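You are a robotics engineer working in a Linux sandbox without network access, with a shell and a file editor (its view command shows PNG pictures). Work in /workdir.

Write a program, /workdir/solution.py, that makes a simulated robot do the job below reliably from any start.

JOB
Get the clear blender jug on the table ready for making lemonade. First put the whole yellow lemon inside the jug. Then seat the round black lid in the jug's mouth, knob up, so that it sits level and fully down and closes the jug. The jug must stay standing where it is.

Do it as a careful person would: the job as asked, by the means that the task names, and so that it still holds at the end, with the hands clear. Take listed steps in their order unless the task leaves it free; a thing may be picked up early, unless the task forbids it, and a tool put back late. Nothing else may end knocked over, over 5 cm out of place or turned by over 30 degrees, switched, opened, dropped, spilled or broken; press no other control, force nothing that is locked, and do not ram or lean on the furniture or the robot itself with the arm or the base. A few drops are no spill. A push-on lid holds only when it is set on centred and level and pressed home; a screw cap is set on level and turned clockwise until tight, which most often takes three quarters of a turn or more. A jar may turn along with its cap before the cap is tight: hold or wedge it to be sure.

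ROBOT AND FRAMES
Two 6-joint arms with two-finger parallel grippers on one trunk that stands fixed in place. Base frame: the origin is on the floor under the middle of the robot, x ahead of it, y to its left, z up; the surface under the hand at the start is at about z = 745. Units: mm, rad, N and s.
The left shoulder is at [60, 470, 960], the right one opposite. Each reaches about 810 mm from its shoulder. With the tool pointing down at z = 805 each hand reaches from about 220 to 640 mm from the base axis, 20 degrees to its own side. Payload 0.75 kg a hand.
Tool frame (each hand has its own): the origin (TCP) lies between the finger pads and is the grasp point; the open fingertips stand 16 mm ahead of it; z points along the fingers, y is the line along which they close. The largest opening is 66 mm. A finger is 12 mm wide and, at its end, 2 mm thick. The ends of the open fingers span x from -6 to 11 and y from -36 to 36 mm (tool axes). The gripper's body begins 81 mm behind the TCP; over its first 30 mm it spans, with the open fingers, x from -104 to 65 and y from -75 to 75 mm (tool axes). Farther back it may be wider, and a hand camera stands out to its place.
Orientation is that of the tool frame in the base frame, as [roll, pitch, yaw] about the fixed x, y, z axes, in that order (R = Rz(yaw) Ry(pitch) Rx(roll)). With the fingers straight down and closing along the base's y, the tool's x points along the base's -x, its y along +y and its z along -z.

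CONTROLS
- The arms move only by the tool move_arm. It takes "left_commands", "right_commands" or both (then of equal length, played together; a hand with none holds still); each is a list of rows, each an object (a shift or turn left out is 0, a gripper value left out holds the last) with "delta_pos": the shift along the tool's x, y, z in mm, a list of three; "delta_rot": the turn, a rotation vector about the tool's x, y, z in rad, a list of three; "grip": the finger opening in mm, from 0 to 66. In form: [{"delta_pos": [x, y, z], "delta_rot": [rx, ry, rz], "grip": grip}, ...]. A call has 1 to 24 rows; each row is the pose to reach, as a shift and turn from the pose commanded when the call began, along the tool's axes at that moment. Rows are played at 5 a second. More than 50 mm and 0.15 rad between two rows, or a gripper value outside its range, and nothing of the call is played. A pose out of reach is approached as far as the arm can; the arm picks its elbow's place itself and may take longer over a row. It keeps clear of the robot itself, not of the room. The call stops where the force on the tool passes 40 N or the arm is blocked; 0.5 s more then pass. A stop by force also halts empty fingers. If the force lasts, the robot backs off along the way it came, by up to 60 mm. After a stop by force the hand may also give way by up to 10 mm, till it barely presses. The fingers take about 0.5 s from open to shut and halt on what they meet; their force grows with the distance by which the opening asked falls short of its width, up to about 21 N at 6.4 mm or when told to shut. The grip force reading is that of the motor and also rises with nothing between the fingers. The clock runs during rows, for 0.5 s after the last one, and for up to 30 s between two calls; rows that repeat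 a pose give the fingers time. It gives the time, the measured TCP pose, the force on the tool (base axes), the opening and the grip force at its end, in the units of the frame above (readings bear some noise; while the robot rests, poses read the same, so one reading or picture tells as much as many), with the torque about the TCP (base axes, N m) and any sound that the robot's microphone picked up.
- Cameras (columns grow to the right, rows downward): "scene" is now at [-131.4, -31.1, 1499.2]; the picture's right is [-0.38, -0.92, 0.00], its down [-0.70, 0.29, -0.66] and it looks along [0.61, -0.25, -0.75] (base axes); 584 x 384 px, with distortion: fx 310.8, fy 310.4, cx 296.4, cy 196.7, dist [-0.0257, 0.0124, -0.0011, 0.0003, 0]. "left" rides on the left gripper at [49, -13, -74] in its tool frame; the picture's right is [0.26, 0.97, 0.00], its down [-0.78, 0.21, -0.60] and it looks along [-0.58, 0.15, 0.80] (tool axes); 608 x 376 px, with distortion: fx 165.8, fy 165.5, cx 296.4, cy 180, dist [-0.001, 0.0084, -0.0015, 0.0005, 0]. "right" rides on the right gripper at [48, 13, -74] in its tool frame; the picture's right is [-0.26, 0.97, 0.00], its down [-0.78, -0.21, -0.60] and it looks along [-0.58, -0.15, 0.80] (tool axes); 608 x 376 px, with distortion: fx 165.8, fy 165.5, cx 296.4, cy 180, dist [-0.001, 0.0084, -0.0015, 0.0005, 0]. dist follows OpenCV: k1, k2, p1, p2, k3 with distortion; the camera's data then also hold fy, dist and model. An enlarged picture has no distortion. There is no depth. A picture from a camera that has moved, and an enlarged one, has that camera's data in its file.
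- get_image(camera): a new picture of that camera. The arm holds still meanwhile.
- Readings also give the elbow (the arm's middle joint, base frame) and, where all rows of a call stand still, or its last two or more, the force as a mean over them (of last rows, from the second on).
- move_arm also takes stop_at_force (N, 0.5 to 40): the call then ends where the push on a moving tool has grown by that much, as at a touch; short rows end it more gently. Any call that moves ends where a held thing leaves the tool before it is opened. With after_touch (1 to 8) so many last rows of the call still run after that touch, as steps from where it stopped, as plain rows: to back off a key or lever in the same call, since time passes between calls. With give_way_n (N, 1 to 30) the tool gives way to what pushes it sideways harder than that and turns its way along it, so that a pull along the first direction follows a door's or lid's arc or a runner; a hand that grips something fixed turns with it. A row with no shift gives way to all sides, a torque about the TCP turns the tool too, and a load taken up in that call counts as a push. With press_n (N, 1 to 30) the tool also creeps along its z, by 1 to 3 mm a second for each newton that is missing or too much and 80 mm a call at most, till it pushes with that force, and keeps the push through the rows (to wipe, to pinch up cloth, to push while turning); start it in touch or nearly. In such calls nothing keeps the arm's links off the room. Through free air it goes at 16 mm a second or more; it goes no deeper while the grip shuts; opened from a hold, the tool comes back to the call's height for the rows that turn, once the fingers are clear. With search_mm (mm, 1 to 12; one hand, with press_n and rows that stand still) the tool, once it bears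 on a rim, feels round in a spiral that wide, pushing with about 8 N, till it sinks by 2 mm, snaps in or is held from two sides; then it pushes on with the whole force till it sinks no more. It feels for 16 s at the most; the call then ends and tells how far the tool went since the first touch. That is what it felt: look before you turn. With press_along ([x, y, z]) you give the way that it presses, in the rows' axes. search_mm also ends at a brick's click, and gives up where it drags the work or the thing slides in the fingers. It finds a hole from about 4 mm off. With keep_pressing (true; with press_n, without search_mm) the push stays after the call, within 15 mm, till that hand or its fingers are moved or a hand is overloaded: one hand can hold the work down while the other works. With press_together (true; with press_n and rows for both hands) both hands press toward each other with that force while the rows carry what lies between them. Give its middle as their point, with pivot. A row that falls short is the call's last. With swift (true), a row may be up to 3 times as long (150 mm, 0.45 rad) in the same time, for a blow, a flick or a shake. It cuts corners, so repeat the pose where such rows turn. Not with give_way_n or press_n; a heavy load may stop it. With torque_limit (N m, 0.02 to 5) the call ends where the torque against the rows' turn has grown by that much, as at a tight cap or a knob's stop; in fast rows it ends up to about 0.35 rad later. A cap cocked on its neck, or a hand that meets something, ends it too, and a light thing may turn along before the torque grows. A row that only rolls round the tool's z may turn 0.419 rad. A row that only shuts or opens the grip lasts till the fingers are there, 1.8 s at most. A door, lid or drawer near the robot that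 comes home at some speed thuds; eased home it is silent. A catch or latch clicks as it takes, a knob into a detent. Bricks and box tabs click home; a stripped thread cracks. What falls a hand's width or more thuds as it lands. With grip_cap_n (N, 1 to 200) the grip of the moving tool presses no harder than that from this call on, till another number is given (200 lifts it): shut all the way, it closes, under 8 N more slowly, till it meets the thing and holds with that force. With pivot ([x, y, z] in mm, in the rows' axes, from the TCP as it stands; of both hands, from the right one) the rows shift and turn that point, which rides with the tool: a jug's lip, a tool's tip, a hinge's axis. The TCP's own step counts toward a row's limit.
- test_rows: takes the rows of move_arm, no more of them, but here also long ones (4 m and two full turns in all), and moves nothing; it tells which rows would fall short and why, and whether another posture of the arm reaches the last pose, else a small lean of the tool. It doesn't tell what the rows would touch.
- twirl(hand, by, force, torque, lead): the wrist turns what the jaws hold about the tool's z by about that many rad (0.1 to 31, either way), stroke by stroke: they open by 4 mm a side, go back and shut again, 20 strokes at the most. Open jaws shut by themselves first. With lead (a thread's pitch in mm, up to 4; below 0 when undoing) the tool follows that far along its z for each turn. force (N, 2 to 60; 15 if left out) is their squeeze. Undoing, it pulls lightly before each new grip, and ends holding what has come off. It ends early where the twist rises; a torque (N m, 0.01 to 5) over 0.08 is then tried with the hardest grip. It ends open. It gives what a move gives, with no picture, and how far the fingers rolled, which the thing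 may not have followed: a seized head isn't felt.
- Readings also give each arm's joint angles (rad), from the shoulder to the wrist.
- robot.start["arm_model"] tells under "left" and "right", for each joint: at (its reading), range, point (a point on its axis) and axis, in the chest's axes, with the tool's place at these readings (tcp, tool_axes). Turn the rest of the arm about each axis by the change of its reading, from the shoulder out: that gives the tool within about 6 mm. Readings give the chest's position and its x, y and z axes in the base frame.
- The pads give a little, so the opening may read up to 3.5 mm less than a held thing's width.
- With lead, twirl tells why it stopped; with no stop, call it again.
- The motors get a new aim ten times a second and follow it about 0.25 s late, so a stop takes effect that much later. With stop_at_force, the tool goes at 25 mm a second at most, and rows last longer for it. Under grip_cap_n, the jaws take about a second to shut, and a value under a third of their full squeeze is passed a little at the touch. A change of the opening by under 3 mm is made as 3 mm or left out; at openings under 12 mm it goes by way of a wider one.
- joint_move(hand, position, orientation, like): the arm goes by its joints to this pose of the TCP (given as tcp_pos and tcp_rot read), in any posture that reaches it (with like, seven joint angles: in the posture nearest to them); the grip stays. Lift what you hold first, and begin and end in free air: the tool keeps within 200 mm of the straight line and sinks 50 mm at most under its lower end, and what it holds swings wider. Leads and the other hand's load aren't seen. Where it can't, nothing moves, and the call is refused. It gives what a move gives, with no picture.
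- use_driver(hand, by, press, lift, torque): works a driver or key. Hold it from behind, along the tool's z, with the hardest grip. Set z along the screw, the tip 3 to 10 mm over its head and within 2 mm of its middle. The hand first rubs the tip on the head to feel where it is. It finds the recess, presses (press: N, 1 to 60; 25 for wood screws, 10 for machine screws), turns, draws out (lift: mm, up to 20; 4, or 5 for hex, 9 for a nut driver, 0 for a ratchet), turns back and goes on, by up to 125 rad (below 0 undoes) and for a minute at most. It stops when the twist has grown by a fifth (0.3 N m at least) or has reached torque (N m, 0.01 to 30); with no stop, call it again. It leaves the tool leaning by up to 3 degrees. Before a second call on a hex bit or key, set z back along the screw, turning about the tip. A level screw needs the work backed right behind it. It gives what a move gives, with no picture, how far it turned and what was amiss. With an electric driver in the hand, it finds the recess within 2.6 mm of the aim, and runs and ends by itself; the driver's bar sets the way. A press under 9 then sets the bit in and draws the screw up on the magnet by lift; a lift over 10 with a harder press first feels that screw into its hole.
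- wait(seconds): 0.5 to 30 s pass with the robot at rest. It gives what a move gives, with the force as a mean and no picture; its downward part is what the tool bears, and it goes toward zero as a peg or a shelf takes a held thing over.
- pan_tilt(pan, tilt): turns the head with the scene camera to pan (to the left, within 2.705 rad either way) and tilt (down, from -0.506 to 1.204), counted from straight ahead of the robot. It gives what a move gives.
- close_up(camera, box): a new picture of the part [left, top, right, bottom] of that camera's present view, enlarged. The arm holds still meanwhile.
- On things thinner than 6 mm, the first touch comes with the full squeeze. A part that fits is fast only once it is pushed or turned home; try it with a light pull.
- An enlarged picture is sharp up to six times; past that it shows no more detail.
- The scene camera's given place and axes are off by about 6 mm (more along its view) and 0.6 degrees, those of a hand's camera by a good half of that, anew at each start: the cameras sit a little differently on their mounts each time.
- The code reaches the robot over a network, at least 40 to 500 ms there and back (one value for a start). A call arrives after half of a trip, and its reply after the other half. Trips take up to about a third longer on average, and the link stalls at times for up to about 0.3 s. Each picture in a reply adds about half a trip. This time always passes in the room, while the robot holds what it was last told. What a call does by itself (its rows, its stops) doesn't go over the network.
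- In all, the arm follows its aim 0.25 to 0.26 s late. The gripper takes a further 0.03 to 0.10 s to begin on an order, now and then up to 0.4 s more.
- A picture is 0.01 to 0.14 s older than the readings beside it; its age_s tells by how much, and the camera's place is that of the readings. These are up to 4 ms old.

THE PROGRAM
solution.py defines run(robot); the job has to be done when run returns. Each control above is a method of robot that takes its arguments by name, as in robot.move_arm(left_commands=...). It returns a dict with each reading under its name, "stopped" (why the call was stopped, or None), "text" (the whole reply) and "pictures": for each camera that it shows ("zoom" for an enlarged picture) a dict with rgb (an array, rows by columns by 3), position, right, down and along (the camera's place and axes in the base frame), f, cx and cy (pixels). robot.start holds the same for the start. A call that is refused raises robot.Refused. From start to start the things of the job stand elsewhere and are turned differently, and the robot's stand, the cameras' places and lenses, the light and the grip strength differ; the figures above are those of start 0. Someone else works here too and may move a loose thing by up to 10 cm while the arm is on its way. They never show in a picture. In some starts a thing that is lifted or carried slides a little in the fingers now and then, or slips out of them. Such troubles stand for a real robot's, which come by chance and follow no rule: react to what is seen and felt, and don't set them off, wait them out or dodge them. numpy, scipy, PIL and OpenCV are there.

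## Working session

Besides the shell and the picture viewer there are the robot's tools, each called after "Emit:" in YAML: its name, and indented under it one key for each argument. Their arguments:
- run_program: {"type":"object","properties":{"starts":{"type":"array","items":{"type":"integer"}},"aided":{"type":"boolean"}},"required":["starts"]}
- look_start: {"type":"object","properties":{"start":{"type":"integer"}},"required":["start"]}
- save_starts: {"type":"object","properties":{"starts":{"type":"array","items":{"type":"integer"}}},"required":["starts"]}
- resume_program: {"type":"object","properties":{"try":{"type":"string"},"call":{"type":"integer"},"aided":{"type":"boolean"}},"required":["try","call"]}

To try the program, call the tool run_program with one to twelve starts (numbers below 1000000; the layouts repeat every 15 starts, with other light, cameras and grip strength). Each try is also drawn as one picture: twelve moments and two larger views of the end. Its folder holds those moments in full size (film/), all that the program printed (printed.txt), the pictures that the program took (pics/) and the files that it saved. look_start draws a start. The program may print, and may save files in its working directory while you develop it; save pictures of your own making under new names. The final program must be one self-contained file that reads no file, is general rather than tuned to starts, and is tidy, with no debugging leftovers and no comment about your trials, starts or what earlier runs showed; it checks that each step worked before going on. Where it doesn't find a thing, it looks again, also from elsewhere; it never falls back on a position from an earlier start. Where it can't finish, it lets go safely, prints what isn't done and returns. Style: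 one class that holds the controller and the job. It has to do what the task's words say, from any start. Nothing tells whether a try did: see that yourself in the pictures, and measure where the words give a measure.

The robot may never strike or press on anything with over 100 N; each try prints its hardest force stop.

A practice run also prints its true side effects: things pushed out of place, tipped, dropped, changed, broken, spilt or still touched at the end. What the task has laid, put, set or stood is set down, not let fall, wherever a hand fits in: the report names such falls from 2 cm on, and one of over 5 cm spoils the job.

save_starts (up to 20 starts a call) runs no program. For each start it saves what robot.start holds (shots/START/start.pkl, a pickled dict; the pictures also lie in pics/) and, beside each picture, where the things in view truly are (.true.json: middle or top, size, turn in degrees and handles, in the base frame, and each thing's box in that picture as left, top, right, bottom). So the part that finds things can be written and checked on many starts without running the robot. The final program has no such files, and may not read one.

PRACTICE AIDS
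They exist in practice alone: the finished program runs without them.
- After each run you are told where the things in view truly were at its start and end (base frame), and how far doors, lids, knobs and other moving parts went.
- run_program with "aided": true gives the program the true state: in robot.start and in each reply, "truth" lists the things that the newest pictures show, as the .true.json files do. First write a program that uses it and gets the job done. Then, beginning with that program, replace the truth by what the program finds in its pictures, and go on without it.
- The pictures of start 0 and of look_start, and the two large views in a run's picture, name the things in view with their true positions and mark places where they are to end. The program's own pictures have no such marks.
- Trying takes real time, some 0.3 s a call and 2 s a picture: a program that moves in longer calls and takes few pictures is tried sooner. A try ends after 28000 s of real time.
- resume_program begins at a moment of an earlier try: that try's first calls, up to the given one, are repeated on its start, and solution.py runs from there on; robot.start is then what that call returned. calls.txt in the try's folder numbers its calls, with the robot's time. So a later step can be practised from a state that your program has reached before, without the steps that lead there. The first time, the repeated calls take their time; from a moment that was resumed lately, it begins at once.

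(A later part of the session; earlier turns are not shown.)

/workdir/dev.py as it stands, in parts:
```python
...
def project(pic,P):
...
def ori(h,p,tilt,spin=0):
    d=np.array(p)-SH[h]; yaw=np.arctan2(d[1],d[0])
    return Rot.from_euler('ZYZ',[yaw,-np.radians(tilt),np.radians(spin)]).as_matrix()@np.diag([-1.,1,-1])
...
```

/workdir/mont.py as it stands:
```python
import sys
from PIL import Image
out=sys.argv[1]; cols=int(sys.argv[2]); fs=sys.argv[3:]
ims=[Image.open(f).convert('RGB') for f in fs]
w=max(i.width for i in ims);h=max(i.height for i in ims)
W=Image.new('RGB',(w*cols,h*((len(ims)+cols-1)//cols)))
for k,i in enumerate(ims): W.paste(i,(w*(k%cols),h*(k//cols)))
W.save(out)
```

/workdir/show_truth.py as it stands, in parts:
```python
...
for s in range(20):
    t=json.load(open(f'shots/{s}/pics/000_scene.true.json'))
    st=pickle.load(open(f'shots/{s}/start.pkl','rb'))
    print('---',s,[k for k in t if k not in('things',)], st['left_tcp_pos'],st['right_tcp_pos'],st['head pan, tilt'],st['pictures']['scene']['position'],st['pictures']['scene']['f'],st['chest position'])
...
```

View /workdir/v/a.png

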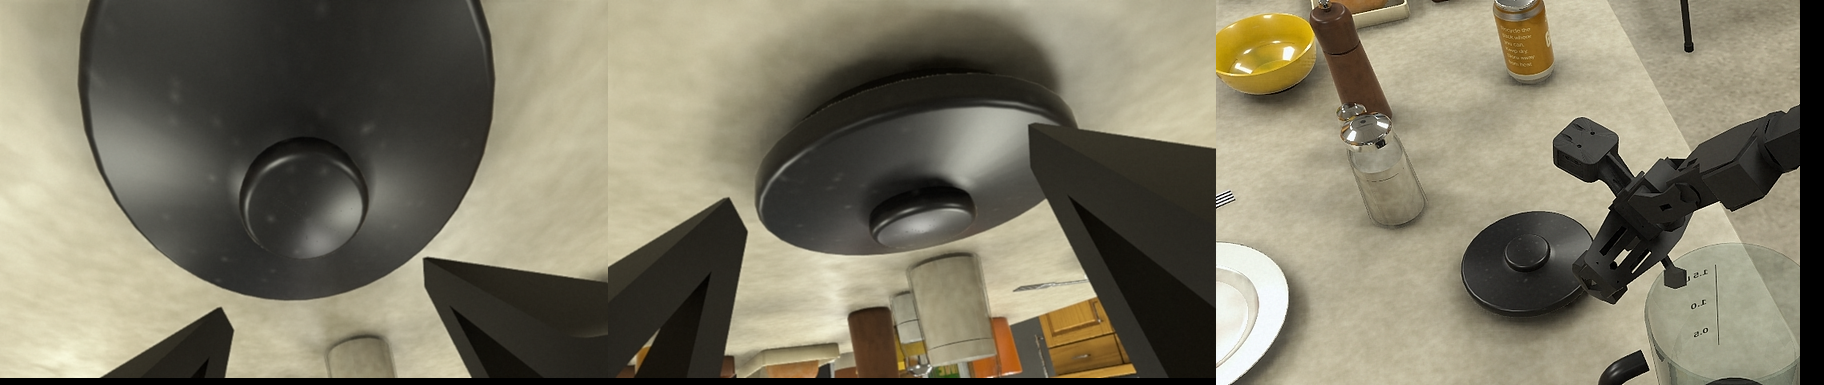

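```bash
cd /workdir; mkdir -p src; cat > src/ctl.py <<'E'
import cv2
import numpy as np
from scipy.spatial.transform import Rotation

HANDS = ("left", "right")
UP = np.array([0.0, 0.0, 1.0])
TOOL_ON_FOREARM = np.array([[0.0, 0.0, 1.0], [0.0, 1.0, 0.0], [-1.0, 0.0, 0.0]])
JOINT_PLAY = np.array([2.0, 15.0, 12.0, 6.0, 5.0, 6.5]) * 1e-3
JOINT_SAG = np.array([0.0, 9.0, 0.0, 0.0, 2.0, 0.0]) * 1e-3
JOINT_SLACK = np.array([0.7, 1.0, 1.5, 3.0, 3.0, 4.0]) * 1e-3


def turn(axis, angle):
    return Rotation.from_rotvec(np.asarray(axis, float) * angle).as_matrix()


def rotvec(matrix):
    return Rotation.from_matrix(matrix).as_rotvec()


def unit(vector):
    return vector / np.linalg.norm(vector, axis=-1, keepdims=True)


class Ctl:
    def __init__(self, robot):
        self.robot = robot
        self.state = robot.start
        self.shoulder, self.links = {}, {}
        for hand in HANDS:
            model = robot.start["arm_model"][hand]
            chain = np.array([model["point"][i] for i in (1, 3, 5)] + [model["tcp"]])
            self.shoulder[hand] = chain[0] + robot.start["chest position"]
            self.links[hand] = np.linalg.norm(np.diff(chain, axis=0), axis=1)
        self.command = {hand: self.pose(hand) for hand in HANDS}
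        self.sag = {hand: JOINT_SAG.copy() for hand in HANDS}
        self.side = {hand: np.zeros(6) for hand in HANDS}

    def pose(self, hand):
        angles = self.state[hand + "_tcp_rot"]
        return np.array(self.state[hand + "_tcp_pos"]), Rotation.from_euler("xyz", angles).as_matrix()

    def joints_for(self, hand, pos, rot):
        upper, fore, tool = self.links[hand]
        wrist = pos - tool * rot[:, 2] - self.shoulder[hand]
        waist, out = np.arctan2(wrist[1], wrist[0]), np.hypot(wrist[0], wrist[1])
        span = np.linalg.norm(wrist)
        lift = np.arctan2(wrist[2], out) + np.arccos(min(1.0, (upper**2 + span**2 - fore**2) / (2 * upper * span)))
        slope = np.arctan2(wrist[2] - upper * np.sin(lift), out - upper * np.cos(lift))
        local = (turn(UP, waist) @ turn([0, 1, 0], -slope)).T @ rot @ TOOL_ON_FOREARM.T
        return np.r_[waist, -lift, lift - slope, Rotation.from_matrix(local).as_euler("XYX")]

    def pose_for(self, hand, joints):
        upper, fore, tool = self.links[hand]
        first = turn(UP, joints[0]) @ turn([0, 1, 0], joints[1])
        second = first @ turn([0, 1, 0], joints[2])
        rot = second @ Rotation.from_euler("XYX", joints[3:]).as_matrix() @ TOOL_ON_FOREARM
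        return self.shoulder[hand] + upper * first[:, 0] + fore * second[:, 0] + tool * rot[:, 2], rot

    def between(self, hand, start, end, step):
        tool = self.links[hand][2]
        wrists = [pos - tool * rot[:, 2] for pos, rot in (start, end)]
        swing = rotvec(start[1].T @ end[1])
        length = max(np.linalg.norm(end[0] - start[0]), np.linalg.norm(wrists[1] - wrists[0]), 220 * np.linalg.norm(swing))
        count = int(np.ceil(length / step + 1e-6))
        poses = []
        for share in np.arange(1, count + 1) / count:
            rot = start[1] @ turn(swing, share)
            poses.append((wrists[0] + share * (wrists[1] - wrists[0]) + tool * rot[:, 2], rot))
        return poses

    def play(self, hand, poses, grip=None, **options):
        for first in range(0, len(poses), 24):
            pos, rot = self.command[hand]
            rows = [{"delta_pos": (rot.T @ (p - pos)).tolist(), "delta_rot": rotvec(rot.T @ r).tolist()}
                    for p, r in poses[first:first + 24]]
            if grip is not None:
                rows = [dict(row, grip=grip) for row in rows]
            self.state = self.robot.move_arm(**{hand + "_commands": rows}, **options)
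            self.command[hand] = poses[first:first + 24][-1]
            if self.state["stopped"]:
                self.command[hand] = self.pose(hand)
                self.side[hand][:] = 0
                return False
        return True

    def move(self, hand, *goals, step=25.0, **options):
        here = self.pose(hand)
        begin = reached = self.joints_for(hand, *here)
        side, travel = self.side[hand], np.zeros(6)
        commands = [self.command[hand]]
        for goal in goals:
            for pose in self.between(hand, here, goal, step):
                change = self.joints_for(hand, *pose) - reached
                moves = np.abs(change) > JOINT_SLACK
                travel = np.where(moves & (np.sign(change) != side), 0, travel) + moves * np.abs(change)
                side = np.where(moves, np.sign(change), side)
                reached = reached + moves * change
                aim = self.pose_for(hand, reached - self.sag[hand] + side * JOINT_PLAY)
                commands += self.between(hand, commands[-1], aim, 30.0 + step / 3)
            here = goal
        self.side[hand] = side
        if not self.play(hand, commands[1:] + commands[-1:] * 2, **options):
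            return False
        lag = self.joints_for(hand, *self.pose(hand)) - reached
        self.sag[hand] += np.where(travel > 0, np.clip(lag, -0.03, 0.03), 0)
        self.dbg = (lag, side, travel)
        return True

    def settle(self, hand, goal, within=1.5, tries=5):
        for _ in range(tries):
            if np.linalg.norm(self.pose(hand)[0] - goal[0]) < within:
                break
            self.move(hand, goal)
E
cat >> dev.py <<'E'
class Rec:
    """robot proxy that logs all replies"""
    def __init__(s,robot):
        s.r=robot; s.start=robot.start; s.Refused=robot.Refused; s.log=[]; s.T={}; s.tag='start'; s.state=robot.start; s.note('start',{},robot.start)
    def note(s,name,kw,r):
        for t in r.get('truth') or []: s.T[t['name']]=t
        if 'left_tcp_pos' in r: s.state=r
        e=dict(r); e.update(call=name,kw=kw,tag=s.tag,n=len(s.log),T={k:v for k,v in s.T.items() if 'key' not in k},state={k:v for k,v in s.state.items() if k not in('pictures','truth','arm_model','text')}); e.pop('truth',None)
        s.log.append(e)
    def __getattr__(s,name):
        f=getattr(s.r,name)
        def g(**kw):
            r=f(**kw); s.note(name,kw,r); return r
        return g
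    def save(s): pickle.dump(s.log,open('log.pkl','wb'))
    def zoomat(s,cam,P,rad,tag=''):
        s.tag=tag
        pic=s.get_image(camera=cam)['pictures'][cam]; u=project(pic,P)[0]; w=rad*pic['f']/np.linalg.norm(np.array(P)-pic['position'])
        H,W=pic['rgb'].shape[:2]
        return s.close_up(camera=cam,box=[float(b) for b in (max(0,u[0]-w*W/H),max(0,u[1]-w),min(W,u[0]+w*W/H),min(H,u[1]+w))])['pictures']['zoom']
E
cat > solution.py <<'E'
import sys; sys.path[:0]=['/workdir','/workdir/src']
from dev import *
from ctl import *
np.set_printoptions(suppress=True,linewidth=200,precision=1)
def run(robot):
    r=Rec(robot)
    try: job(Ctl(r),r)
    finally: r.save()
def job(c,r):
    def go(h,p,R,n=1,**k):
        p=np.array(p,float)
        for i in range(n):
            c.move(h,(p,R),**k); q,Q=c.pose(h)
            print(h,p,'err',q-p,np.degrees(rotvec(Q@R.T)),'lag',c.dbg[0]*1e3,'side',c.dbg[1].astype(int),'sag',c.sag[h]*1e3,r.state['stopped'])
    h='right'
    lid=np.array(r.T['blender lid']['centre'])
    p=np.r_[lid[:2]-[60,40],1020]; go(h,p,ori(h,p,25))
    p=np.r_[lid[:2],850]; R=ori(h,p,25); go(h,p,R,2)
    for d in ([4,0,0],[10,0,0],[6,0,0],[0,0,0],[0,0,-4],[0,0,-12],[0,0,-8],[0,0,0],[0,4,0],[0,8,0],[0,4,0],[0,0,0],[0,0,-30]):
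        go(h,p+d,R,2)
    p=np.r_[lid[:2]-[60,40],1020]; go(h,p,ori(h,p,25))
    p=np.array([264,-193,1020.]); R=ori(h,p,25); go(h,p,R,2)
    for d in ([4,0,0],[0,0,0],[0,0,-20],[0,4,-20],[0,0,-20],[0,0,0]):
        go(h,p+d,R,2)
    cam=r.start['pictures']['scene']['position']
    p=np.array([420,-100,1060.])
    for spin in (0,90):
        v=unit(p+[-60,0,60]-cam); z=unit(np.cross(v,np.cross(-UP,v))); 
        z=unit(np.array([.45,.55,-.0])-v*(v@np.array([.45,.55,-.0])))
        x=v if spin==0 else np.cross(z,v)
        if x[2]>0: x=-x
        R=np.c_[x,np.cross(z,x),z]; print(c.joints_for(h,p,R))
        go(h,p,R); r.zoomat('scene',p-80*z,140,'grip')
E
```

```text
(no output)
```

Emit:
run_program:
  starts: [0]
  aided: true

```text
start 0: the program crashed; ended at 68 s after 48 calls; force stops 0; side effects: none; picture: runs/004_start0/film.png
truly, at the start (base frame, mm): lemon middle [261.0, -7.0, 773.0], turned -161.0 degrees; blender jug middle [263.0, -168.0, 848.0], turned 92.0 degrees; blender lid middle [544.0, -64.0, 764.0], turned -47.0 degrees; empty cherry can middle [380.0, 400.0, 806.0], turned -40.0 degrees; label maker q key middle [352.0, 325.0, 774.0], slid to -0.0 (shut 0.0, open 2.0); label maker a key middle [332.0, 315.0, 774.0], slid to -0.0 (shut 0.0, open 2.0); label maker clear key middle [288.0, 305.0, 774.0], slid to -0.0 (shut 0.0, open 2.0); label maker w key middle [352.0, 305.0, 774.0], slid to -0.0 (shut 0.0, open 2.0); label maker z key middle [312.0, 295.0, 774.0], slid to -0.0 (shut 0.0, open 2.0); label maker s key middle [332.0, 295.0, 774.0], slid to -0.0 (shut 0.0, open 2.0); label maker e key middle [352.0, 285.0, 774.0], slid to -0.0 (shut 0.0, open 2.0); label maker x key middle [312.0, 275.0, 774.0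], slid to -0.0 (shut 0.0, open 2.0); label maker d key middle [332.0, 275.0, 774.0], slid to -0.0 (shut 0.0, open 2.0); label maker r key middle [352.0, 265.0, 774.0], slid to -0.0 (shut 0.0, open 2.0); label maker c key middle [312.0, 255.0, 774.0], slid to -0.0 (shut 0.0, open 2.0); label maker f key middle [332.0, 255.0, 774.0], slid to -0.0 (shut 0.0, open 2.0)
truly, at the end (base frame, mm): lemon middle [261.0, -7.0, 773.0], turned -161.0 degrees; blender jug middle [263.0, -168.0, 848.0], turned 92.0 degrees; blender lid middle [544.0, -64.0, 764.0], turned -47.0 degrees; empty cherry can middle [380.0, 400.0, 806.0], turned -40.0 degrees; label maker p key middle [352.0, 145.0, 774.0], slid to -0.0 (shut 0.0, open 2.0); label maker l key middle [332.0, 155.0, 774.0], slid to -0.0 (shut 0.0, open 2.0); label maker o key middle [352.0, 165.0, 774.0], slid to -0.0 (shut 0.0, open 2.0); label maker k key middle [332.0, 175.0, 774.0], slid to -0.0 (shut 0.0, open 2.0); label maker print key middle [288.0, 165.0, 774.0], slid to -0.0 (shut 0.0, open 2.0); label maker m key middle [312.0, 175.0, 774.0], slid to -0.0 (shut 0.0, open 2.0); label maker i key middle [352.0, 185.0, 774.0], slid to -0.0 (shut 0.0, open 2.0); label maker j key middle [332.0, 195.0, 774.0], slid to -0.0 (shut 0.0, open 2.0); label maker q key middle [352.0, 325.0, 774.0], slid to -0.0 (shut 0.0, open 2.0); label maker n key middle [312.0, 195.0, 774.0], slid to -0.0 (shut 0.0, open 2.0); label maker a key middle [332.0, 315.0, 774.0], slid to -0.0 (shut 0.0, open 2.0); label maker clear key middle [288.0, 305.0, 774.0], slid to -0.0 (shut 0.0, open 2.0)
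truly, parts that move: label maker q key slides from 0 (shut) to 2 (open) mm: -0 at the start, -0 to -0 on the way, -0 at the end; label maker a key slides from 0 (shut) to 2 (open) mm: -0 at the start, -0 to -0 on the way, -0 at the end; label maker clear key slides from 0 (shut) to 2 (open) mm: -0 at the start, -0 to -0 on the way, -0 at the end; label maker w key slides from 0 (shut) to 2 (open) mm: -0 at the start, -0 to -0 on the way, -0 at the end; label maker z key slides from 0 (shut) to 2 (open) mm: -0 at the start, -0 to -0 on the way, -0 at the end; label maker s key slides from 0 (shut) to 2 (open) mm: -0 at the start, -0 to -0 on the way, -0 at the end; label maker e key slides from 0 (shut) to 2 (open) mm: -0 at the start, -0 to -0 on the way, -0 at the end; label maker x key slides from 0 (shut) to 2 (open) mm: -0 at the start, -0 to -0 on the way, -0 at the end
 [-0.3  0.4 -0.7] lag [ -3.6   5.5  15.9  -3.3 -13.   11.2] side [ 1  1  1 -1 -1  1] sag [-1.1  3.9 10.9 -5.2 -7.   7.2] None
right [ 264. -189. 1000.] err [-1.2  1.3  4.5] [0.4 0.1 0.7] lag [ -0.7  -5.6  -9.1  13.2  10.  -18. ] side [ 1 -1 -1  1  1 -1] sag [ -1.8  -1.7   1.8   8.    3.  -10.8] None
right [ 264. -193. 1000.] err [ 0.4 -1.1 -2.6] [-0.3 -0.3 -0.5] lag [  4.6   0.6   8.4 -17.2  -8.5  20.5] side [-1 -1  1 -1 -1  1] sag [ 2.8 -1.  10.2 -9.2 -5.5  9.8] None
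right [ 264. -193. 1000.] err [-0.5  1.6  3.5] [ 0.3 -0.1  0.4] lag [ 1.8 -3.1 -8.5  4.8  6.4 -7.4] side [-1 -1 -1  1  1 -1] sag [ 4.6 -1.   1.6 -4.4  0.9  2.4] None
right [ 264. -193. 1020.] err [ 1.8 -1.3  0.3] [ 0.2 -0.1 -0.4] lag [-7.4 -2.1  1.9  2.  -3.5 -1.1] side [-1 -1 -1 -1  1  1] sag [-2.8 -3.2  3.6 -2.4 -2.6  1.2] None
right [ 264. -193. 1020.] err [ 0.3 -0.4 -1.3] [-0.5  0.3 -0. ] lag [-1.2  6.1 -4.  -2.3  8.2  0.6] side [ 1  1 -1 -1  1  1] sag [-4.   3.  -0.4 -2.4  5.6  1.2] None
[ 0.6 -1.1  1.9  2.5  1.3  2.7]
right [ 420. -100. 1060.] err [-41.  -34.  -44.2] [-26.   47.1 -20.6] lag [  187.8  -404.2    78.4 -1174.8 -1139.6 -4483.5] side [-1  1 -1 -1  1 -1] sag [ 26.  -27.   29.6 -32.4 -24.4 -28.8] None
[ 0.6 -1.1  1.9  2.5  1.3 -2. ]
Traceback (most recent call last):
  File "solution.py", line 7, in run
    try: job(Ctl(r),r)
         ~~~^^^^^^^^^^
  File "solution.py", line 33, in job
    go(h,p,R); r.zoomat('scene',p-80*z,140,'grip')
    ~~^^^^^^^
  File "solution.py", line 13, in go
    c.move(h,(p,R),**k); q,Q=c.pose(h)
    ~~~~~~^^^^^^^^^^^^^
  File "/workdir/src/ctl.py", line 103, in move
    if not self.play(hand, commands[1:] + commands[-1:] * 2, **options):
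           ~~~~~~~~~^^^^^^^^^^^^^^^^^^^^^^^^^^^^^^^^^^^^^^^^^^^^^^^^^^^
  File "/workdir/src/ctl.py", line 79, in play
    self.state = self.robot.move_arm(**{hand + "_commands": rows}, **options)
                 ~~~~~~~~~~~~~~~~~~~^^^^^^^^^^^^^^^^^^^^^^^^^^^^^^^^^^^^^^^^^
  File "/workdir/dev.py", line 85, in g
    r=f(**kw); s.note(name,kw,r); return r
Refused: row 1 steps farther than a row can; nothing moved
```

```bash
cd /workdir; head -42 runs/004_start0/printed.txt | sed 's/right //; s/  */ /g' | cut -c1-190
```

```text
[ 484. -104. 1020.] err [-0.3 0.1 0.9] [0.2 0. 0. ] lag [-0.7 -1.9 0.5 3.6 -0.3 -0.9] side [-1 1 -1 1 -1 -1] sag [-0.7 7.1 0.5 3.6 1.7 -0.9] None
[544. -64. 850.] err [-0.8 -0.9 -2.9] [-0.4 -0.3 0.6] lag [ 1.3 -1. 11.9 -6.8 -10.7 -6.6] side [-1 1 -1 -1 -1 -1] sag [ 0.6 6.1 12.4 -3.2 -9. -0.9] None
[544. -64. 850.] err [-0.6 0.6 1.1] [ 0.5 0.7 -0.5] lag [-1.8 1.3 -5.4 13.3 8.3 3.5] side [-1 1 -1 1 1 1] sag [-1.2 6.1 7. 10.1 -0.7 2.7] None
[548. -64. 850.] err [ 0.8 -0.1 -0.5] [-0.4 -0.3 0.4] lag [ 1.1 3.1 -4.3 -8.8 1.4 -2.7] side [-1 1 -1 -1 1 -1] sag [-0. 9.3 2.7 1.3 0.7 -0.1] None
[548. -64. 850.] err [-2.6 -0.4 -3.5] [-0.4 0.7 0.4] lag [ 0.3 4.5 -0.5 7.5 9. -7. ] side [-1 -1 1 1 1 -1] sag [ 0.3 13.7 2.1 8.8 0.7 -0.1] None
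[554. -64. 850.] err [ 0.9 -0.7 3.3] [-0.4 -0.6 0.3] lag [ 1.6 -5.6 0.5 -14.1 1.2 2.1] side [-1 1 -1 -1 1 -1] sag [ 1.9 8.1 2.7 -5.3 2. -0.1] None
[554. -64. 850.] err [0.4 1.5 0.8] [ 0.5 0.5 -0.2] lag [ -1.6 5.7 -14.5 12.6 8.6 -2.9] side [-1 1 -1 1 1 -1] sag [ 0.3 13.8 2.7 7.3 2. -0.1] None
[550. -64. 850.] err [-0.4 -0.4 -6.8] [-0.8 0.3 -0.1] lag [ 2.8 14.6 -8. -12.1 5.7 9. ] side [ 1 -1 1 -1 -1 1] sag [ 3.1 28.4 -5.3 -4.8 7.6 8.9] None
[550. -64. 850.] err [-0.9 0.6 0.3] [0.3 0.1 0.5] lag [ -1.4 -2.7 4.7 12.8 -3.5 -14.8] side [-1 -1 1 1 -1 -1] sag [ 1.7 25.7 -0.6 8. 4.2 -5.9] None
[544. -64. 850.] err [ 1.3 -1.4 0.2] [-0.3 -0.2 -0.5] lag [ -0.3 0.4 -1.6 -11.8 1.6 12.6] side [ 1 -1 1 -1 -1 1] sag [ 1.5 26.1 -2.1 -3.8 5.7 6.7] None
[544. -64. 850.] err [-1. 0.1 -1.3] [0.1 0.1 0.2] lag [ 0.4 -1.4 6.4 4.1 -6.6 -5.9] side [ 1 -1 1 1 -1 -1] sag [ 1.5 26.1 4.2 0.3 5.7 0.8] None
[544. -64. 846.] err [ 4.5 3.3 10.8] [ 0.9 -1.2 -0.1] lag [ -0. -7.7 -14.9 -3.1 -4.1 3.5] side [ 1 1 -1 -1 -1 1] sag [ 1.5 18.4 -10.7 -2.8 1.7 4.3] None
[544. -64. 846.] err [-5.4 -0.8 -2.2] [ 0.1 1.3 -0.6] lag [ 1.4 -6.5 15.8 12.8 5.8 6.1] side [1 1 1 1 1 1] sag [ 1.5 11.9 5.1 10. 7.5 4.3] None
[544. -64. 838.] err [3. 0.9 5. ] [-0. -1.2 0.6] lag [ 0.6 -4.9 -3.3 -11.4 -7.6 -7.3] side [-1 1 -1 -1 -1 -1] sag [ 2.1 7. 1.8 -1.4 -0.1 -3. ] None
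[544. -64. 838.] err [-3.5 -1.8 -6.5] [-0.4 1.3 -0.5] lag [-0.9 6.8 3.7 7.3 10.8 7. ] side [-1 1 1 1 1 1] sag [ 2.1 13.7 5.4 5.9 10.7 4. ] None
[544. -64. 842.] err [ 2.8 -1.2 -1.7] [-0.4 -0.5 0.6] lag [ -2.5 6.9 -6.7 -6.6 -3.8 -12.1] side [-1 -1 -1 -1 1 -1] sag [ 2.1 20.6 -1.2 -0.7 10.7 -8.2] None
[544. -64. 842.] err [-0.1 -1.9 -2.7] [ 0.3 0.5 -0.9] lag [-3.3 1. 6.3 4.7 -1.1 12.3] side [ 1 -1 1 1 1 1] sag [-1.2 21.6 5. 4. 10.7 4.1] None
[544. -64. 850.] err [3.6 1.6 3.1] [-0. -0.8 0.5] lag [ -0.3 5. -17.1 -6.2 1.4 -8.4] side [ 1 -1 -1 -1 1 -1] sag [ -1.5 26.6 -12. -2.2 12.1 -4.3] None
[544. -64. 850.] err [-3.7 -0.7 -4.3] [ 0. 0.9 -0.3] lag [ 1. -0.1 11.6 9.5 -0.7 3.7] side [ 1 -1 1 1 1 1] sag [-1.5 26.5 -0.4 7.3 12.1 -0.5] None
[544. -60. 850.] err [ 3.7 1.6 10.1] [ 0.5 -1.3 0.2] lag [ -0. -11. -7.2 -7.8 -4.4 2.6] side [ 1 1 -1 -1 1 1] sag [-1.5 15.5 -7.6 -0.5 7.6 -0.5] None
[544. -60. 850.] err [-4.4 -2.2 -2.9] [-0. 0.7 -0.3] lag [ 0.3 -9.6 25.5 6.8 -5.6 4.2] side [1 1 1 1 1 1] sag [-1.5 5.9 17.8 6.4 2. -0.5] None
[544. -56. 850.] err [4. 1.4 5. ] [ 0.3 -0.8 0.1] lag [ -1.3 1.1 -15.1 -4.8 -0.6 2.3] side [ 1 1 -1 -1 1 1] sag [-2.8 7.1 2.7 1.6 1.4 -0.5] None
[544. -56. 850.] err [-4.8 -0.4 -5.2] [-0.4 0.9 0.1] lag [ 3.2 1.5 10.2 5.2 6.2 2.2] side [ 1 -1 1 1 1 1] sag [ 0.5 8.6 12.9 6.7 1.4 -0.5] None
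[544. -60. 850.] err [ 0.5 0. -4.5] [-0.3 0.5 -0. ] lag [ -1. 13.6 -13.2 -0.1 8.9 -0.9] side [-1 -1 1 1 -1 -1] sag [-0.5 22.2 -0.2 6.7 10.2 -1.4] None
[544. -60. 850.] err [-0.1 0. -1.7] [0.1 0.1 0.3] lag [-1.2 2.1 1.9 3.4 -3.6 -7.9] side [ 1 -1 1 1 -1 -1] sag [-1.7 24.2 1.6 6.7 6.6 -1.4] None
[544. -64. 850.] err [-0.4 1.3 1.5] [ 0.2 -0.1 0.4] lag [ 0.8 -2.1 -0.2 2.6 -1.4 -5.9] side [-1 -1 1 1 -1 -1] sag [-0.8 22.2 1.5 6.7 5.2 -1.4] None
[544. -64. 850.] err [ 0.8 -1. 0.2] [-0.2 -0.3 0.1] lag [-0.4 -1.5 2.8 -6.8 -1.5 -0.9] side [-1 1 1 -1 -1 1] sag [-1.3 20.7 1.5 -0.1 5.2 -2.3] None
[544. -64. 820.] err [ 0. -0.3 4.8] [ 0.5 -0.1 -0.3] lag [ -0.7 -12. 8.3 3.6 -3. 4.8] side [-1 1 1 1 -1 1] sag [-1.3 8.7 9.7 3.5 2.2 -2.3] None
[544. -64. 820.] err [4.8 2.5 5.7] [ 0.7 -0.9 -0.3] lag [ -1.1 0.4 -14.6 -3.3 -3.4 2.3] side [ 1 1 -1 -1 -1 1] sag [-2.4 9.1 -4.9 0.2 2.2 -2.3] None
[ 484. -104. 1020.] err [-0.4 2.3 -5.7] [-0.5 0.6 0.3] lag [ 3. 15.5 -9.7 2. 8.5 -4.9] side [ 1 -1 -1 1 1 -1] sag [ 0.6 24.6 -14.6 2.2 10.8 -7.2] None
[ 264. -193. 1020.] err [-1.3 -4.3 2.2] [ 0.5 -0.9 -0.7] lag [ 3.3 -24.4 18.4 -16.6 -9.5 21.6] side [ 1 -1 1 -1 1 1] sag [ 3.9 0.2 3.8 -14.4 1.3 14.4] None
[ 264. -193. 1020.] err [-0.1 2.2 0.4] [0.2 0.6 0.3] lag [ -4.2 7.3 -8.8 17.7 4.9 -14. ] side [-1 1 -1 1 1 -1] sag [-0.3 7.5 -5. 3.3 6.2 0.4] None
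[ 268. -193. 1020.] err [ 0.4 -2.1 -3.3] [-0.5 -0.4 0.3] lag [ 0.2 0.1 10.9 -10.4 -7.2 -4.2] side [-1 1 1 -1 -1 -1] sag [-0.1 7.5 5.9 -7.1 -1. 0.4] None
[ 268. -193. 1020.] err [0.2 1.9 4. ] [0.3 0.1 0.2] lag [ -1.2 1.4 -13.2 8.4 8.9 -4.2] side [-1 1 -1 1 1 -1] sag [-0.1 7.5 -7.3 1.2 8. 0.4] None
[ 264. -193. 1020.] err [-0.2 -2.4 -0.5] [ 0. -0.4 0.1] lag [-1.3 -9.1 11.1 -5.1 -6.7 -2.2] side [ 1 -1 1 -1 -1 1] sag [-1.4 -1.6 3.8 -3.9 1.3 -1.8] None
[ 264. -193. 1020.] err [-1. 1.8 -0.8] [ 0.2 0.4 -0.2] lag [ 3. 4.2 -1.3 5.3 -1.6 8.4] side [ 1 1 -1 1 1 1] sag [ 1.6 2.6 2.5 1.4 -0.3 -1.8] None
[ 264. -193. 1000.] err [ 0.9 -1.2 -1.8] [-0.3 -0.3 0.2] lag [-1.1 1. 5. -7.2 -4.7 -2.2] side [-1 1 1 -1 -1 -1] sag [ 0.6 3.6 7.4 -5.8 -4.9 -4. ] None
[ 264. -193. 1000.] err [-0.4 1.6 5.5] [ 0.4 -0.1 0.1] lag [ 1.9 -5.2 -12.4 4. 10.9 0.8] side [ 1 -1 -1 1 1 -1] sag [ 2.5 -1.6 -5. -1.8 6. -4. ] None
[ 264. -189. 1000.] err [ 0.4 -2.4 -6.7] [-0.3 0.4 -0.7] lag [ -3.6 5.5 15.9 -3.3 -13. 11.2] side [ 1 1 1 -1 -1 1] sag [-1.1 3.9 10.9 -5.2 -7. 7.2] None
[ 264. -189. 1000.] err [-1.2 1.3 4.5] [0.4 0.1 0.7] lag [ -0.7 -5.6 -9.1 13.2 10. -18. ] side [ 1 -1 -1 1 1 -1] sag [ -1.8 -1.7 1.8 8. 3. -10.8] None
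[ 264. -193. 1000.] err [ 0.4 -1.1 -2.6] [-0.3 -0.3 -0.5] lag [ 4.6 0.6 8.4 -17.2 -8.5 20.5] side [-1 -1 1 -1 -1 1] sag [ 2.8 -1. 10.2 -9.2 -5.5 9.8] None
[ 264. -193. 1000.] err [-0.5 1.6 3.5] [ 0.3 -0.1 0.4] lag [ 1.8 -3.1 -8.5 4.8 6.4 -7.4] side [-1 -1 -1 1 1 -1] sag [ 4.6 -1. 1.6 -4.4 0.9 2.4] None
```

```bash
cd /workdir; cat > solution.py <<'E'
import sys,os; sys.path[:0]=['/workdir','/workdir/src']
from dev import *
from ctl import *
np.set_printoptions(suppress=True,linewidth=200,precision=1)
def run(robot):
    r=Rec(robot)
    try: job(Ctl(r),r)
    finally: r.save()
def job(c,r):
    h='right'; out=[]
    def plain(q,step=25,hold=2,tag=''):
        goal=c.pose_for(h,q)
        c.play(h,c.between(h,c.command[h],goal,step)+[goal]*hold)
        out.append((tag,q.copy(),c.joints_for(h,*c.pose(h)),np.array(r.state[h+'_contact_force'])))
    for p in (np.array([520,-100,1000.]),np.array([290,-193,1040.])):
        R=ori(h,p,25); q0=c.joints_for(h,p,R)
        plain(q0,tag='go')
        s=np.array([1,3,3,2,2,2])*1e-3
        for k in list(range(1,15))+list(range(13,-10,-1))+list(range(-8,8)):
            plain(q0+k*s,tag='stair',hold=1)
        rng=np.random.default_rng(0)
        for i in range(6):
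            plain(q0+rng.normal(size=6)*.04,tag='away',hold=0)
            q=q0+rng.normal(size=6)*.003
            a=np.array([6,36,30,18,16,18])*1e-3
            rows=[c.pose_for(h,q+a*f) for f in (1,1,-.8,-.8,.62,.62,-.47,-.47,.34,.34,-.22,-.22,.1,.1,0,0)]
            rows=c.between(h,c.command[h],rows[0],25)+rows
            full=[rows[0]]
            for x in rows[1:]: full+=c.between(h,full[-1],x,45)
            c.play(h,full); out.append(('dither',q,c.joints_for(h,*c.pose(h)),0))
        for i in range(6):
            plain(q0+rng.normal(size=6)*.02,tag='away',hold=0)
            q=q0+rng.normal(size=6)*.003
            a=np.array([10,-60,-50,30,30,30])*1e-3
            plain(q+a,tag='away',hold=0)
            plain(q,step=8,tag='same')
    pickle.dump(out,open('id.pkl','wb'))
    cam=r.start['pictures']['scene']['position']
    p=np.array([450,-130,1040.])
    for spin in (-50,40):
        R=ori(h,p,40,spin); plain(c.joints_for(h,p,R)); r.zoomat('scene',p-80*R[:,2],140,'grip')
E
```

```text
(no output)
```

Emit:
run_program:
  starts: [2]

```text
start 2: the program ran to its end; ended at 261 s after 174 calls; force stops 0; side effects: none; picture: runs/005_start2/film.png
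truly, at the start (base frame, mm): lemon middle [484.0, 148.0, 773.0], turned 91.0 degrees; blender jug middle [331.0, -71.0, 848.0], turned -148.0 degrees; blender lid middle [584.0, -157.0, 764.0], turned -89.0 degrees
truly, at the end (base frame, mm): lemon middle [484.0, 148.0, 773.0], turned 91.0 degrees; blender jug middle [331.0, -71.0, 848.0], turned -148.0 degrees; blender lid middle [584.0, -157.0, 764.0], turned -89.0 degrees; sugar pourer middle [785.0, -134.0, 812.0], turned -135.0 degrees; label maker p key middle [599.0, 172.0, 774.0], slid to -0.0 (shut 0.0, open 2.0)
truly, parts that move: label maker print key slides from 0 (shut) to 2 (open) mm: -0 at the start, -0 to -0 on the way, -0 at the end; label maker space key slides from 0 (shut) to 2 (open) mm: -0 at the start, -0 to -0 on the way, -0 at the end; label maker p key slides from 0 (shut) to 2 (open) mm: -0 at the start, -0 to -0 on the way, -0 at the end
```

```bash
cd /workdir; python3 -c "import matplotlib" ; cat > an2.py <<'E'
from dev import *
np.set_printoptions(suppress=True,linewidth=200,precision=1)
o=pickle.load(open('runs/005_start2/id.pkl','rb'))
W=np.full((2*200,6*260,3),255,np.uint8)
seg=-1
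for tag,q,m,F in o:
    if tag=='go': seg+=1;q0=q;prev=None
    if tag=='stair':
        pt=[(int(260*j+110+(q-q0)[j]*3000),int(200*seg+110-(m-q0)[j]*2000)) for j in range(6)]
        if prev:
            for a,b in zip(prev,pt): cv2.line(W,a,b,(0,0,255),1); cv2.circle(W,b,2,(0,0,0),-1)
        prev=pt
    if tag in('dither','same'): print(seg,tag,(m-q)*1e3)
for s in range(2):
  for j in range(6):
    cv2.line(W,(260*j+110-90,200*s+110+60),(260*j+110+120,200*s+110-80),(200,200,200),1)
cv2.imwrite('v/b.png',W)
E
python3 an2.py; python3 mont.py v/a.png 3 $(ls runs/005_start2/pics/*zoom.png)
```

```text
0 dither [-0.2 10.2 -0.8  3.1  4.   2.4]
0 dither [-1.5 10.4  3.1  5.7  3.1 -5.7]
0 dither [-0.9 13.2  5.2  5.8  1.4 -4.5]
0 dither [-1.2 15.  -4.8  6.   6.6 -5.7]
0 dither [-1.5 11.6 -0.3  6.9  2.2 -5.3]
0 dither [-2.9 13.8 -6.5  7.7  8.  -8.3]
0 same [  0.9  -3.  -14.1   4.5  10.    4.7]
0 same [  1.2  -2.4 -11.7   4.4   8.3   1.5]
0 same [ -0.9  -4.8 -10.9  10.9   5.7  -4.6]
0 same [-1.4 -5.3 -9.1 14.2  6.1 -4.7]
0 same [  0.9  -4.8 -12.5   7.2   8.7   1.4]
0 same [ 0.4 -7.6 -4.1  4.9  0.2  2.6]
1 dither [-1.   1.2  1.6  3.3 -1.4 -2.5]
1 dither [ 0.4 -0.4  2.6 -2.   0.3  4. ]
1 dither [ 2.1 -3.   6.7  0.5 -4.9  1.6]
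1 dither [ 0.9 -2.3  4.6  1.2 -1.5  1.4]
1 dither [-0.4 -3.3  8.   5.2 -3.3 -3. ]
1 dither [ 2.  -3.1  7.4 -0.2 -2.   6.3]
1 same [ 2.7 -9.9 -5.2 -3.   1.1  6.9]
1 same [  2.1 -14.1  -2.5   3.2   1.7   2.2]
1 same [  1.1 -14.6   1.3   3.7  -2.7   1.7]
1 same [  1.2 -12.7   1.1   3.4  -5.6  -2.5]
1 same [ -1.8 -12.2  -4.5   7.4   3.1  -9.3]
1 same [ -0.5 -13.3   0.2   5.6  -3.3  -5.2]Traceback (most recent call last):
  File "<string>", line 1, in <module>
    import matplotlib
ModuleNotFoundError: No module named 'matplotlib'
```

View /workdir/v/b.png

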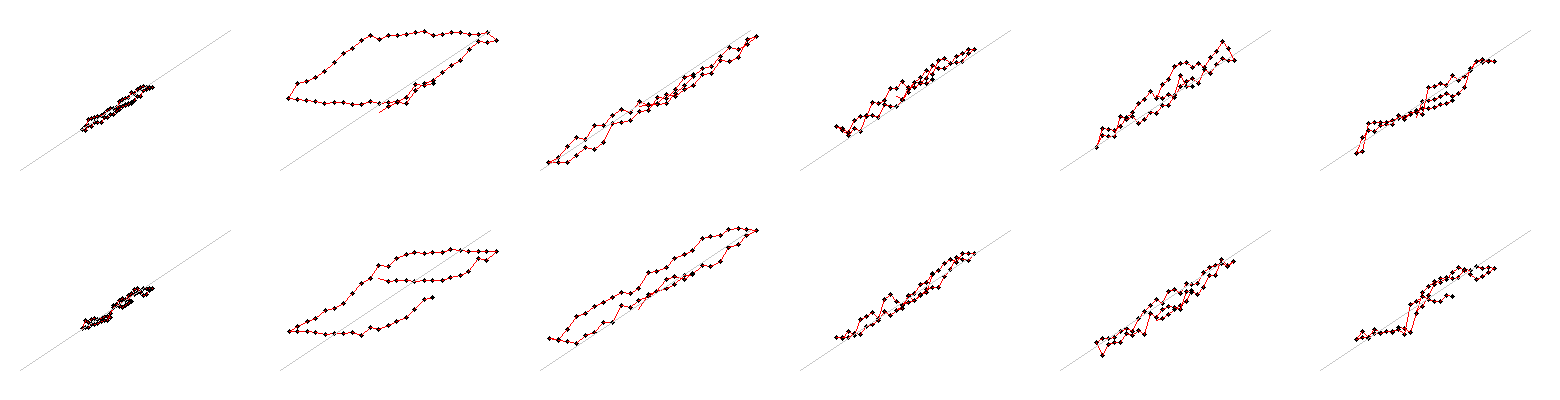

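View /workdir/v/a.png

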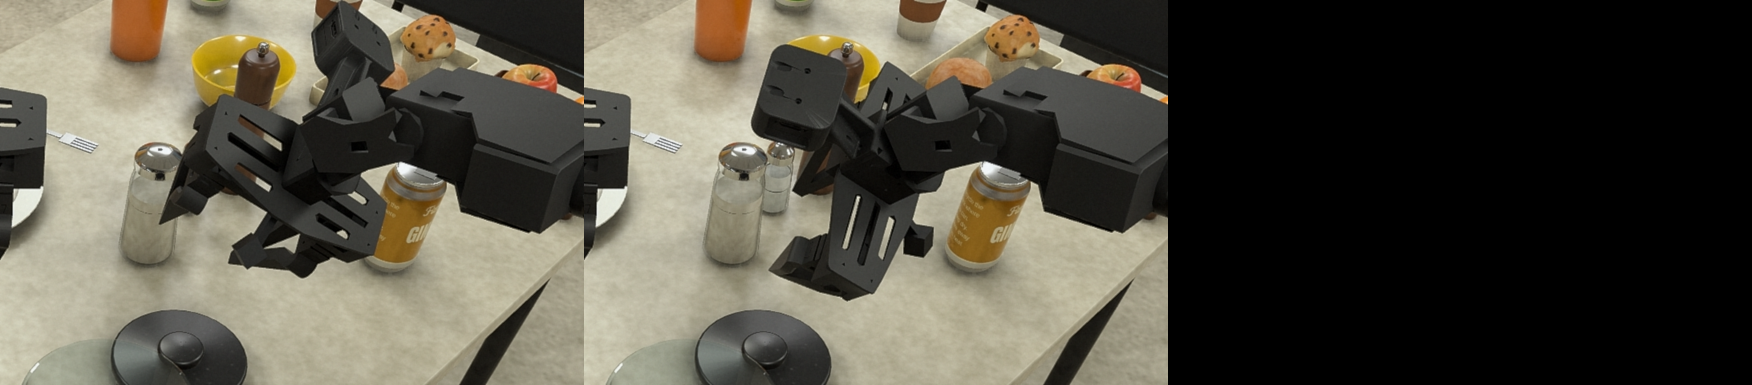

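```bash
cd /workdir; python3 - <<'E'
s=open('src/ctl.py').read()
a=s.index('JOINT_PLAY'); b=s.index('def turn')
s=s[:a]+'''REACH = 594.0
TABLE = 745.0
JUG_RADIUS, JUG_TOP = 68.0, TABLE + 205.0
TRAVEL_HEIGHT = JUG_TOP + 70.0
# Spheres (x, y, z, radius) that enclose the open hand, in its tool frame.
HAND_SPHERES = np.array(
    [(2, side * y, z, r) for side in (-1, 1)
     for y, z, r in ((34, 12, 5), (37, -2, 8), (40, -18, 12), (46, -42, 17), (50, -66, 22), (50, -102, 31), (25, -102, 31))]
    + [(53, 13, -82, 16), (53, -13, -82, 16), (-78, 0, -112, 34), (-45, 0, -130, 26),
       (0, 0, -105, 33), (0, 0, -145, 40), (0, 0, -200, 42)], float)


'''+s[b:]
a=s.index('        self.sag = {'); b=s.index('    def pose(self')
s=s[:a]+'''        self.bias = {hand: np.zeros(6) for hand in HANDS}
        self.shoulder_way = {hand: 0.0 for hand in HANDS}

'''+s[b:]
s=s.replace("                self.side[hand][:] = 0\n","                self.bias[hand][:], self.shoulder_way[hand] = 0.0, 0.0\n")
a=s.index('    def move(self')
s=s[:a]+'''    def move(self, hand, *goals, step=25.0, learn=0.6, **options):
        here = self.pose(hand)
        joints = self.joints_for(hand, *here)
        shoulder, commands = joints[1], [self.command[hand]]
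        for goal in goals:
            for pos, rot in self.between(hand, here, goal, step):
                joints = self.joints_for(hand, pos, rot)
                if abs(joints[1] - shoulder) > 0.003:
                    self.shoulder_way[hand], shoulder = np.sign(joints[1] - shoulder), joints[1]
                lever = np.linalg.norm((pos - self.links[hand][2] * rot[:, 2] - self.shoulder[hand])[:2])
                aim = joints - self.bias[hand]
                aim[1] += 0.013 - 5e-5 * lever + self.shoulder_way[hand] * (0.004 + 2.3e-5 * lever)
                commands += self.between(hand, commands[-1], self.pose_for(hand, aim), 31.0)
            here = goal
        if not self.play(hand, commands[1:] + commands[-1:] * 2, **options):
            return False
        lag = self.joints_for(hand, *self.pose(hand)) - joints
        self.bias[hand] = np.clip(self.bias[hand] + learn * lag, -0.03, 0.03)
        return True

    def settle(self, hand, goal, within=1.5, tries=5):
        for _ in range(tries):
            if np.linalg.norm(self.pose(hand)[0] - goal[0]) < within:
                break
            self.move(hand, goal, step=8.0)

    def grip(self, hand, opening):
        self.play(hand, [self.command[hand]] * 4, grip=opening)
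        return self.state[hand + "_opening"]

    def leaning(self, heading, tilt, spin=0.0):
        return Rotation.from_euler("ZYZ", [heading, -tilt, spin]).as_matrix() @ np.diag([-1.0, 1.0, -1.0])

    def heading(self, hand, pos):
        return np.arctan2(pos[1] - self.shoulder[hand][1], pos[0] - self.shoulder[hand][0])

    def span(self, hand, pos, rot):
        return np.linalg.norm(pos - self.links[hand][2] * rot[:, 2] - self.shoulder[hand])

    def reachable(self, hand, pos, rot):
        if self.span(hand, pos, rot) > REACH:
            return False
        joints = self.joints_for(hand, pos, rot)
        return abs(joints[3]) < 1.5 and 0.3 < joints[4] < 2.05 and abs(joints[5]) < 2.7 and joints[2] < 2.8

    def spheres(self, hand, pos, rot):
        joints = self.joints_for(hand, pos, rot)
        elbow = self.shoulder[hand] + self.links[hand][0] * (turn(UP, joints[0]) @ turn([0, 1, 0], joints[1]))[:, 0]
        forearm = np.linspace(elbow, pos - self.links[hand][2] * rot[:, 2], 9)
        return np.r_[pos + HAND_SPHERES[:, :3] @ rot.T, forearm], np.r_[HAND_SPHERES[:, 3], np.full(9, 40.0)]

    def jug_gap(self, centres, radii):
        out = np.linalg.norm(centres[:, :2] - self.jug[:2], axis=1)
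        wall = np.hypot(out - JUG_RADIUS + 2, np.maximum(centres[:, 2] - JUG_TOP, 0)) - 4
        way = np.array([np.cos(self.handle), np.sin(self.handle), 0.0])
        bar = np.array([self.jug + way * r + UP * z for r in (85, 110) for z in (90, 115, 140, 165)])
        handle = np.linalg.norm(centres[:, None] - bar, axis=2).min(axis=1) - 17
        return (np.minimum(wall, handle) - radii).min()

    def gap(self, hand, pos, rot):
        centres, radii = self.spheres(hand, pos, rot)
        stand = np.hypot(np.maximum(centres[:, 0] - 195, 0), np.maximum(centres[:, 2] - 835, 0)) - radii
        return min(self.jug_gap(centres, radii), stand.min() + 15)

    def above(self, hand, pos, rot, height=TRAVEL_HEIGHT):
        pos = np.r_[pos[:2], height]
        inward = unit((self.shoulder[hand] - pos) * [1, 1, 0])
        while self.span(hand, pos, rot) > REACH - 4:
            pos = pos + 4 * inward
        return pos, rot

    def approach_gap(self, hand, pos, rot):
        near = (pos - 70 * rot[:, 2], rot)
        top = self.above(hand, *near)
        if not all(self.reachable(hand, *pose) for pose in ((pos, rot), near, top)):
            return -np.inf
        path = [(pos, rot), (pos - 35 * rot[:, 2], rot)] + [(p, rot) for p in np.linspace(near[0], top[0], 5)]
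        return min(self.gap(hand, *pose) for pose in path)

    def plan_lemon_grasp(self, centre, axis):
        plans = []
        for hand in HANDS:
            for tilt in np.radians(np.arange(0, 51, 5)):
                for heading in np.radians(np.arange(0, 360, 20 if tilt else 360)):
                    z = self.leaning(heading, tilt)[:, 2]
                    for y in np.outer((1, -1), unit(np.cross(z, axis))):
                        rot = np.c_[np.cross(y, z), y, z]
                        lowest = centre[2] + 16 * z[2] - 36 * abs(y[2]) - 8 * abs(rot[2, 0])
                        back = max(0.0, (TABLE + 6 - lowest) / -z[2])
                        pos = centre - back * z
                        if back > 10 or not self.reachable(hand, pos, rot):
                            continue
                        gap = self.approach_gap(hand, pos, rot)
                        cost = (np.degrees(tilt) * 0.5 + 30 * abs(y[2]) + back + 2 * max(0, 35 - gap)
                                + 0.4 * max(0, self.span(hand, pos, rot) - 565) + 2 * abs(self.joints_for(hand, pos, rot)[5])
                                + 0.15 * max(0, np.linalg.norm((self.jug - self.shoulder[hand])[:2]) - 520))
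                        if gap > 5:
                            plans.append((cost, hand, pos, rot, gap))
        return min(plans, key=lambda plan: plan[0]) if plans else None

    def plan_lid_grasp(self, knob):
        plans = []
        for hand in HANDS:
            for tilt in np.radians(np.arange(10, 56, 2.5)):
                if not self.reachable(hand, self.jug + UP * 275, self.leaning(self.heading(hand, self.jug), tilt)):
                    continue
                for aside in np.radians(np.arange(-60, 61, 10)):
                    rot = self.leaning(self.heading(hand, knob) + aside, tilt)
                    pos = knob - rot @ [3.0, 0.0, 11.0]
                    gap = self.approach_gap(hand, pos, rot)
                    cost = np.degrees(tilt) + 6 * abs(aside) + 1.5 * max(0, 35 - gap) + 0.4 * max(0, self.span(hand, pos, rot) - 570)
                    if gap > 5:
                        plans.append((cost, hand, pos, rot, gap))
        return min(plans, key=lambda plan: plan[0]) if plans else None

    def plan_release(self, hand):
        plans = []
        for tilt in np.radians(np.arange(0, 41, 5)):
            for spin in np.radians((0, 180, 160, -160)):
                rot = self.leaning(self.heading(hand, self.jug), tilt, spin)
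                over = np.r_[self.jug[:2], JUG_TOP + 55]
                if not self.reachable(hand, over, rot):
                    continue
                depth = max([d for d in range(-20, 70, 4) if self.gap(hand, np.r_[self.jug[:2], JUG_TOP - d], rot) > 8], default=-99)
                plans.append((np.degrees(tilt) * 0.2 + abs(spin) - depth, rot, depth))
        return min(plans, key=lambda plan: plan[0]) if plans else None
'''
open('src/ctl.py','w').write(s)
E
cat > plan_test.py <<'E'
import sys,json,time; sys.path[:0]=['/workdir/src']
from dev import *
from ctl import *
class R: pass
for s in range(15):
    r=R(); r.start=pickle.load(open(f'shots/{s}/start.pkl','rb')); c=Ctl(r)
    T={t['name']:t for t in json.load(open(f'shots/{s}/pics/000_scene.true.json'))['things']}
    j=T['blender jug']; c.handle=np.radians(j['yaw']); c.jug=np.r_[np.array(j['centre'][:2])-26*np.array([np.cos(c.handle),np.sin(c.handle)]),745]
    l=T['lemon']; a=np.radians(l['yaw']); t0=time.time()
    p=c.plan_lemon_grasp(np.array(l['centre']),np.array([np.cos(a),np.sin(a),0])); t1=time.time()
    f=lambda p:f"{p[1]:5s} cost {p[0]:.0f} tilt {np.degrees(np.arccos(-p[3][2,2])):.0f} yslope {np.degrees(np.arcsin(p[3][2,1])):.0f} gap {p[4]:.0f} span {c.span(*p[1:4]):.0f} q {np.round(c.joints_for(*p[1:4])[3:],1)}"
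    rel=c.plan_release(p[1])
    q=c.plan_lid_grasp(np.array(T['blender lid']['handles'][0]))
    print(s,f(p),f'({t1-t0:.1f}s) | rel tilt {np.degrees(np.arccos(-rel[1][2,2])):.0f} depth {rel[2]} |',f(q))
E
python3 plan_test.py
```

```text
0 right cost 52 tilt 20 yslope 0 gap 16 span 554 q [ 0.2  1.4 -2.5] (0.8s) | rel tilt 0 depth 20 | right cost 18 tilt 18 yslope 0 gap 49 span 572 q [0. 1. 0.]
1 right cost 5 tilt 5 yslope 0 gap 36 span 492 q [ 0.1  0.9 -1.4] (0.7s) | rel tilt 0 depth 20 | right cost 26 tilt 20 yslope 0 gap 33 span 570 q [ 0.2  0.9 -0.5]
2 left  cost 14 tilt 0 yslope 0 gap 80 span 532 q [0.  1.1 0.9] (0.4s) | rel tilt 20 depth 12 | right cost 12 tilt 13 yslope 0 gap 88 span 568 q [ 0.  1. -0.]
3 right cost 23 tilt 10 yslope 6 gap 28 span 566 q [-0.1  1.1  0.9] (0.5s) | rel tilt 0 depth 20 | right cost 10 tilt 10 yslope 0 gap 79 span 564 q [ 0.   1.1 -0. ]
4 right cost 13 tilt 5 yslope -5 gap 37 span 577 q [-0.   1.2 -1.3] (0.5s) | rel tilt 0 depth 20 | right cost 10 tilt 10 yslope 0 gap 59 span 551 q [ 0.  1. -0.]
5 left  cost 22 tilt 0 yslope 0 gap 72 span 475 q [ 0.   0.9 -2.2] (0.5s) | rel tilt 30 depth 8 | right cost 37 tilt 35 yslope 0 gap 45 span 576 q [-0.   0.6  0. ]
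6 right cost 15 tilt 15 yslope -8 gap 34 span 543 q [-0.3  1.1  1.1] (0.7s) | rel tilt 0 depth 20 | right cost 37 tilt 35 yslope -0 gap 75 span 576 q [-0.   0.6  0. ]Traceback (most recent call last):
  File "/workdir/plan_test.py", line 14, in <module>
    print(s,f(p),f'({t1-t0:.1f}s) | rel tilt {np.degrees(np.arccos(-rel[1][2,2])):.0f} depth {rel[2]} |',f(q))
                                                                    ~~~^^^
TypeError: 'NoneType' object is not subscriptable
```

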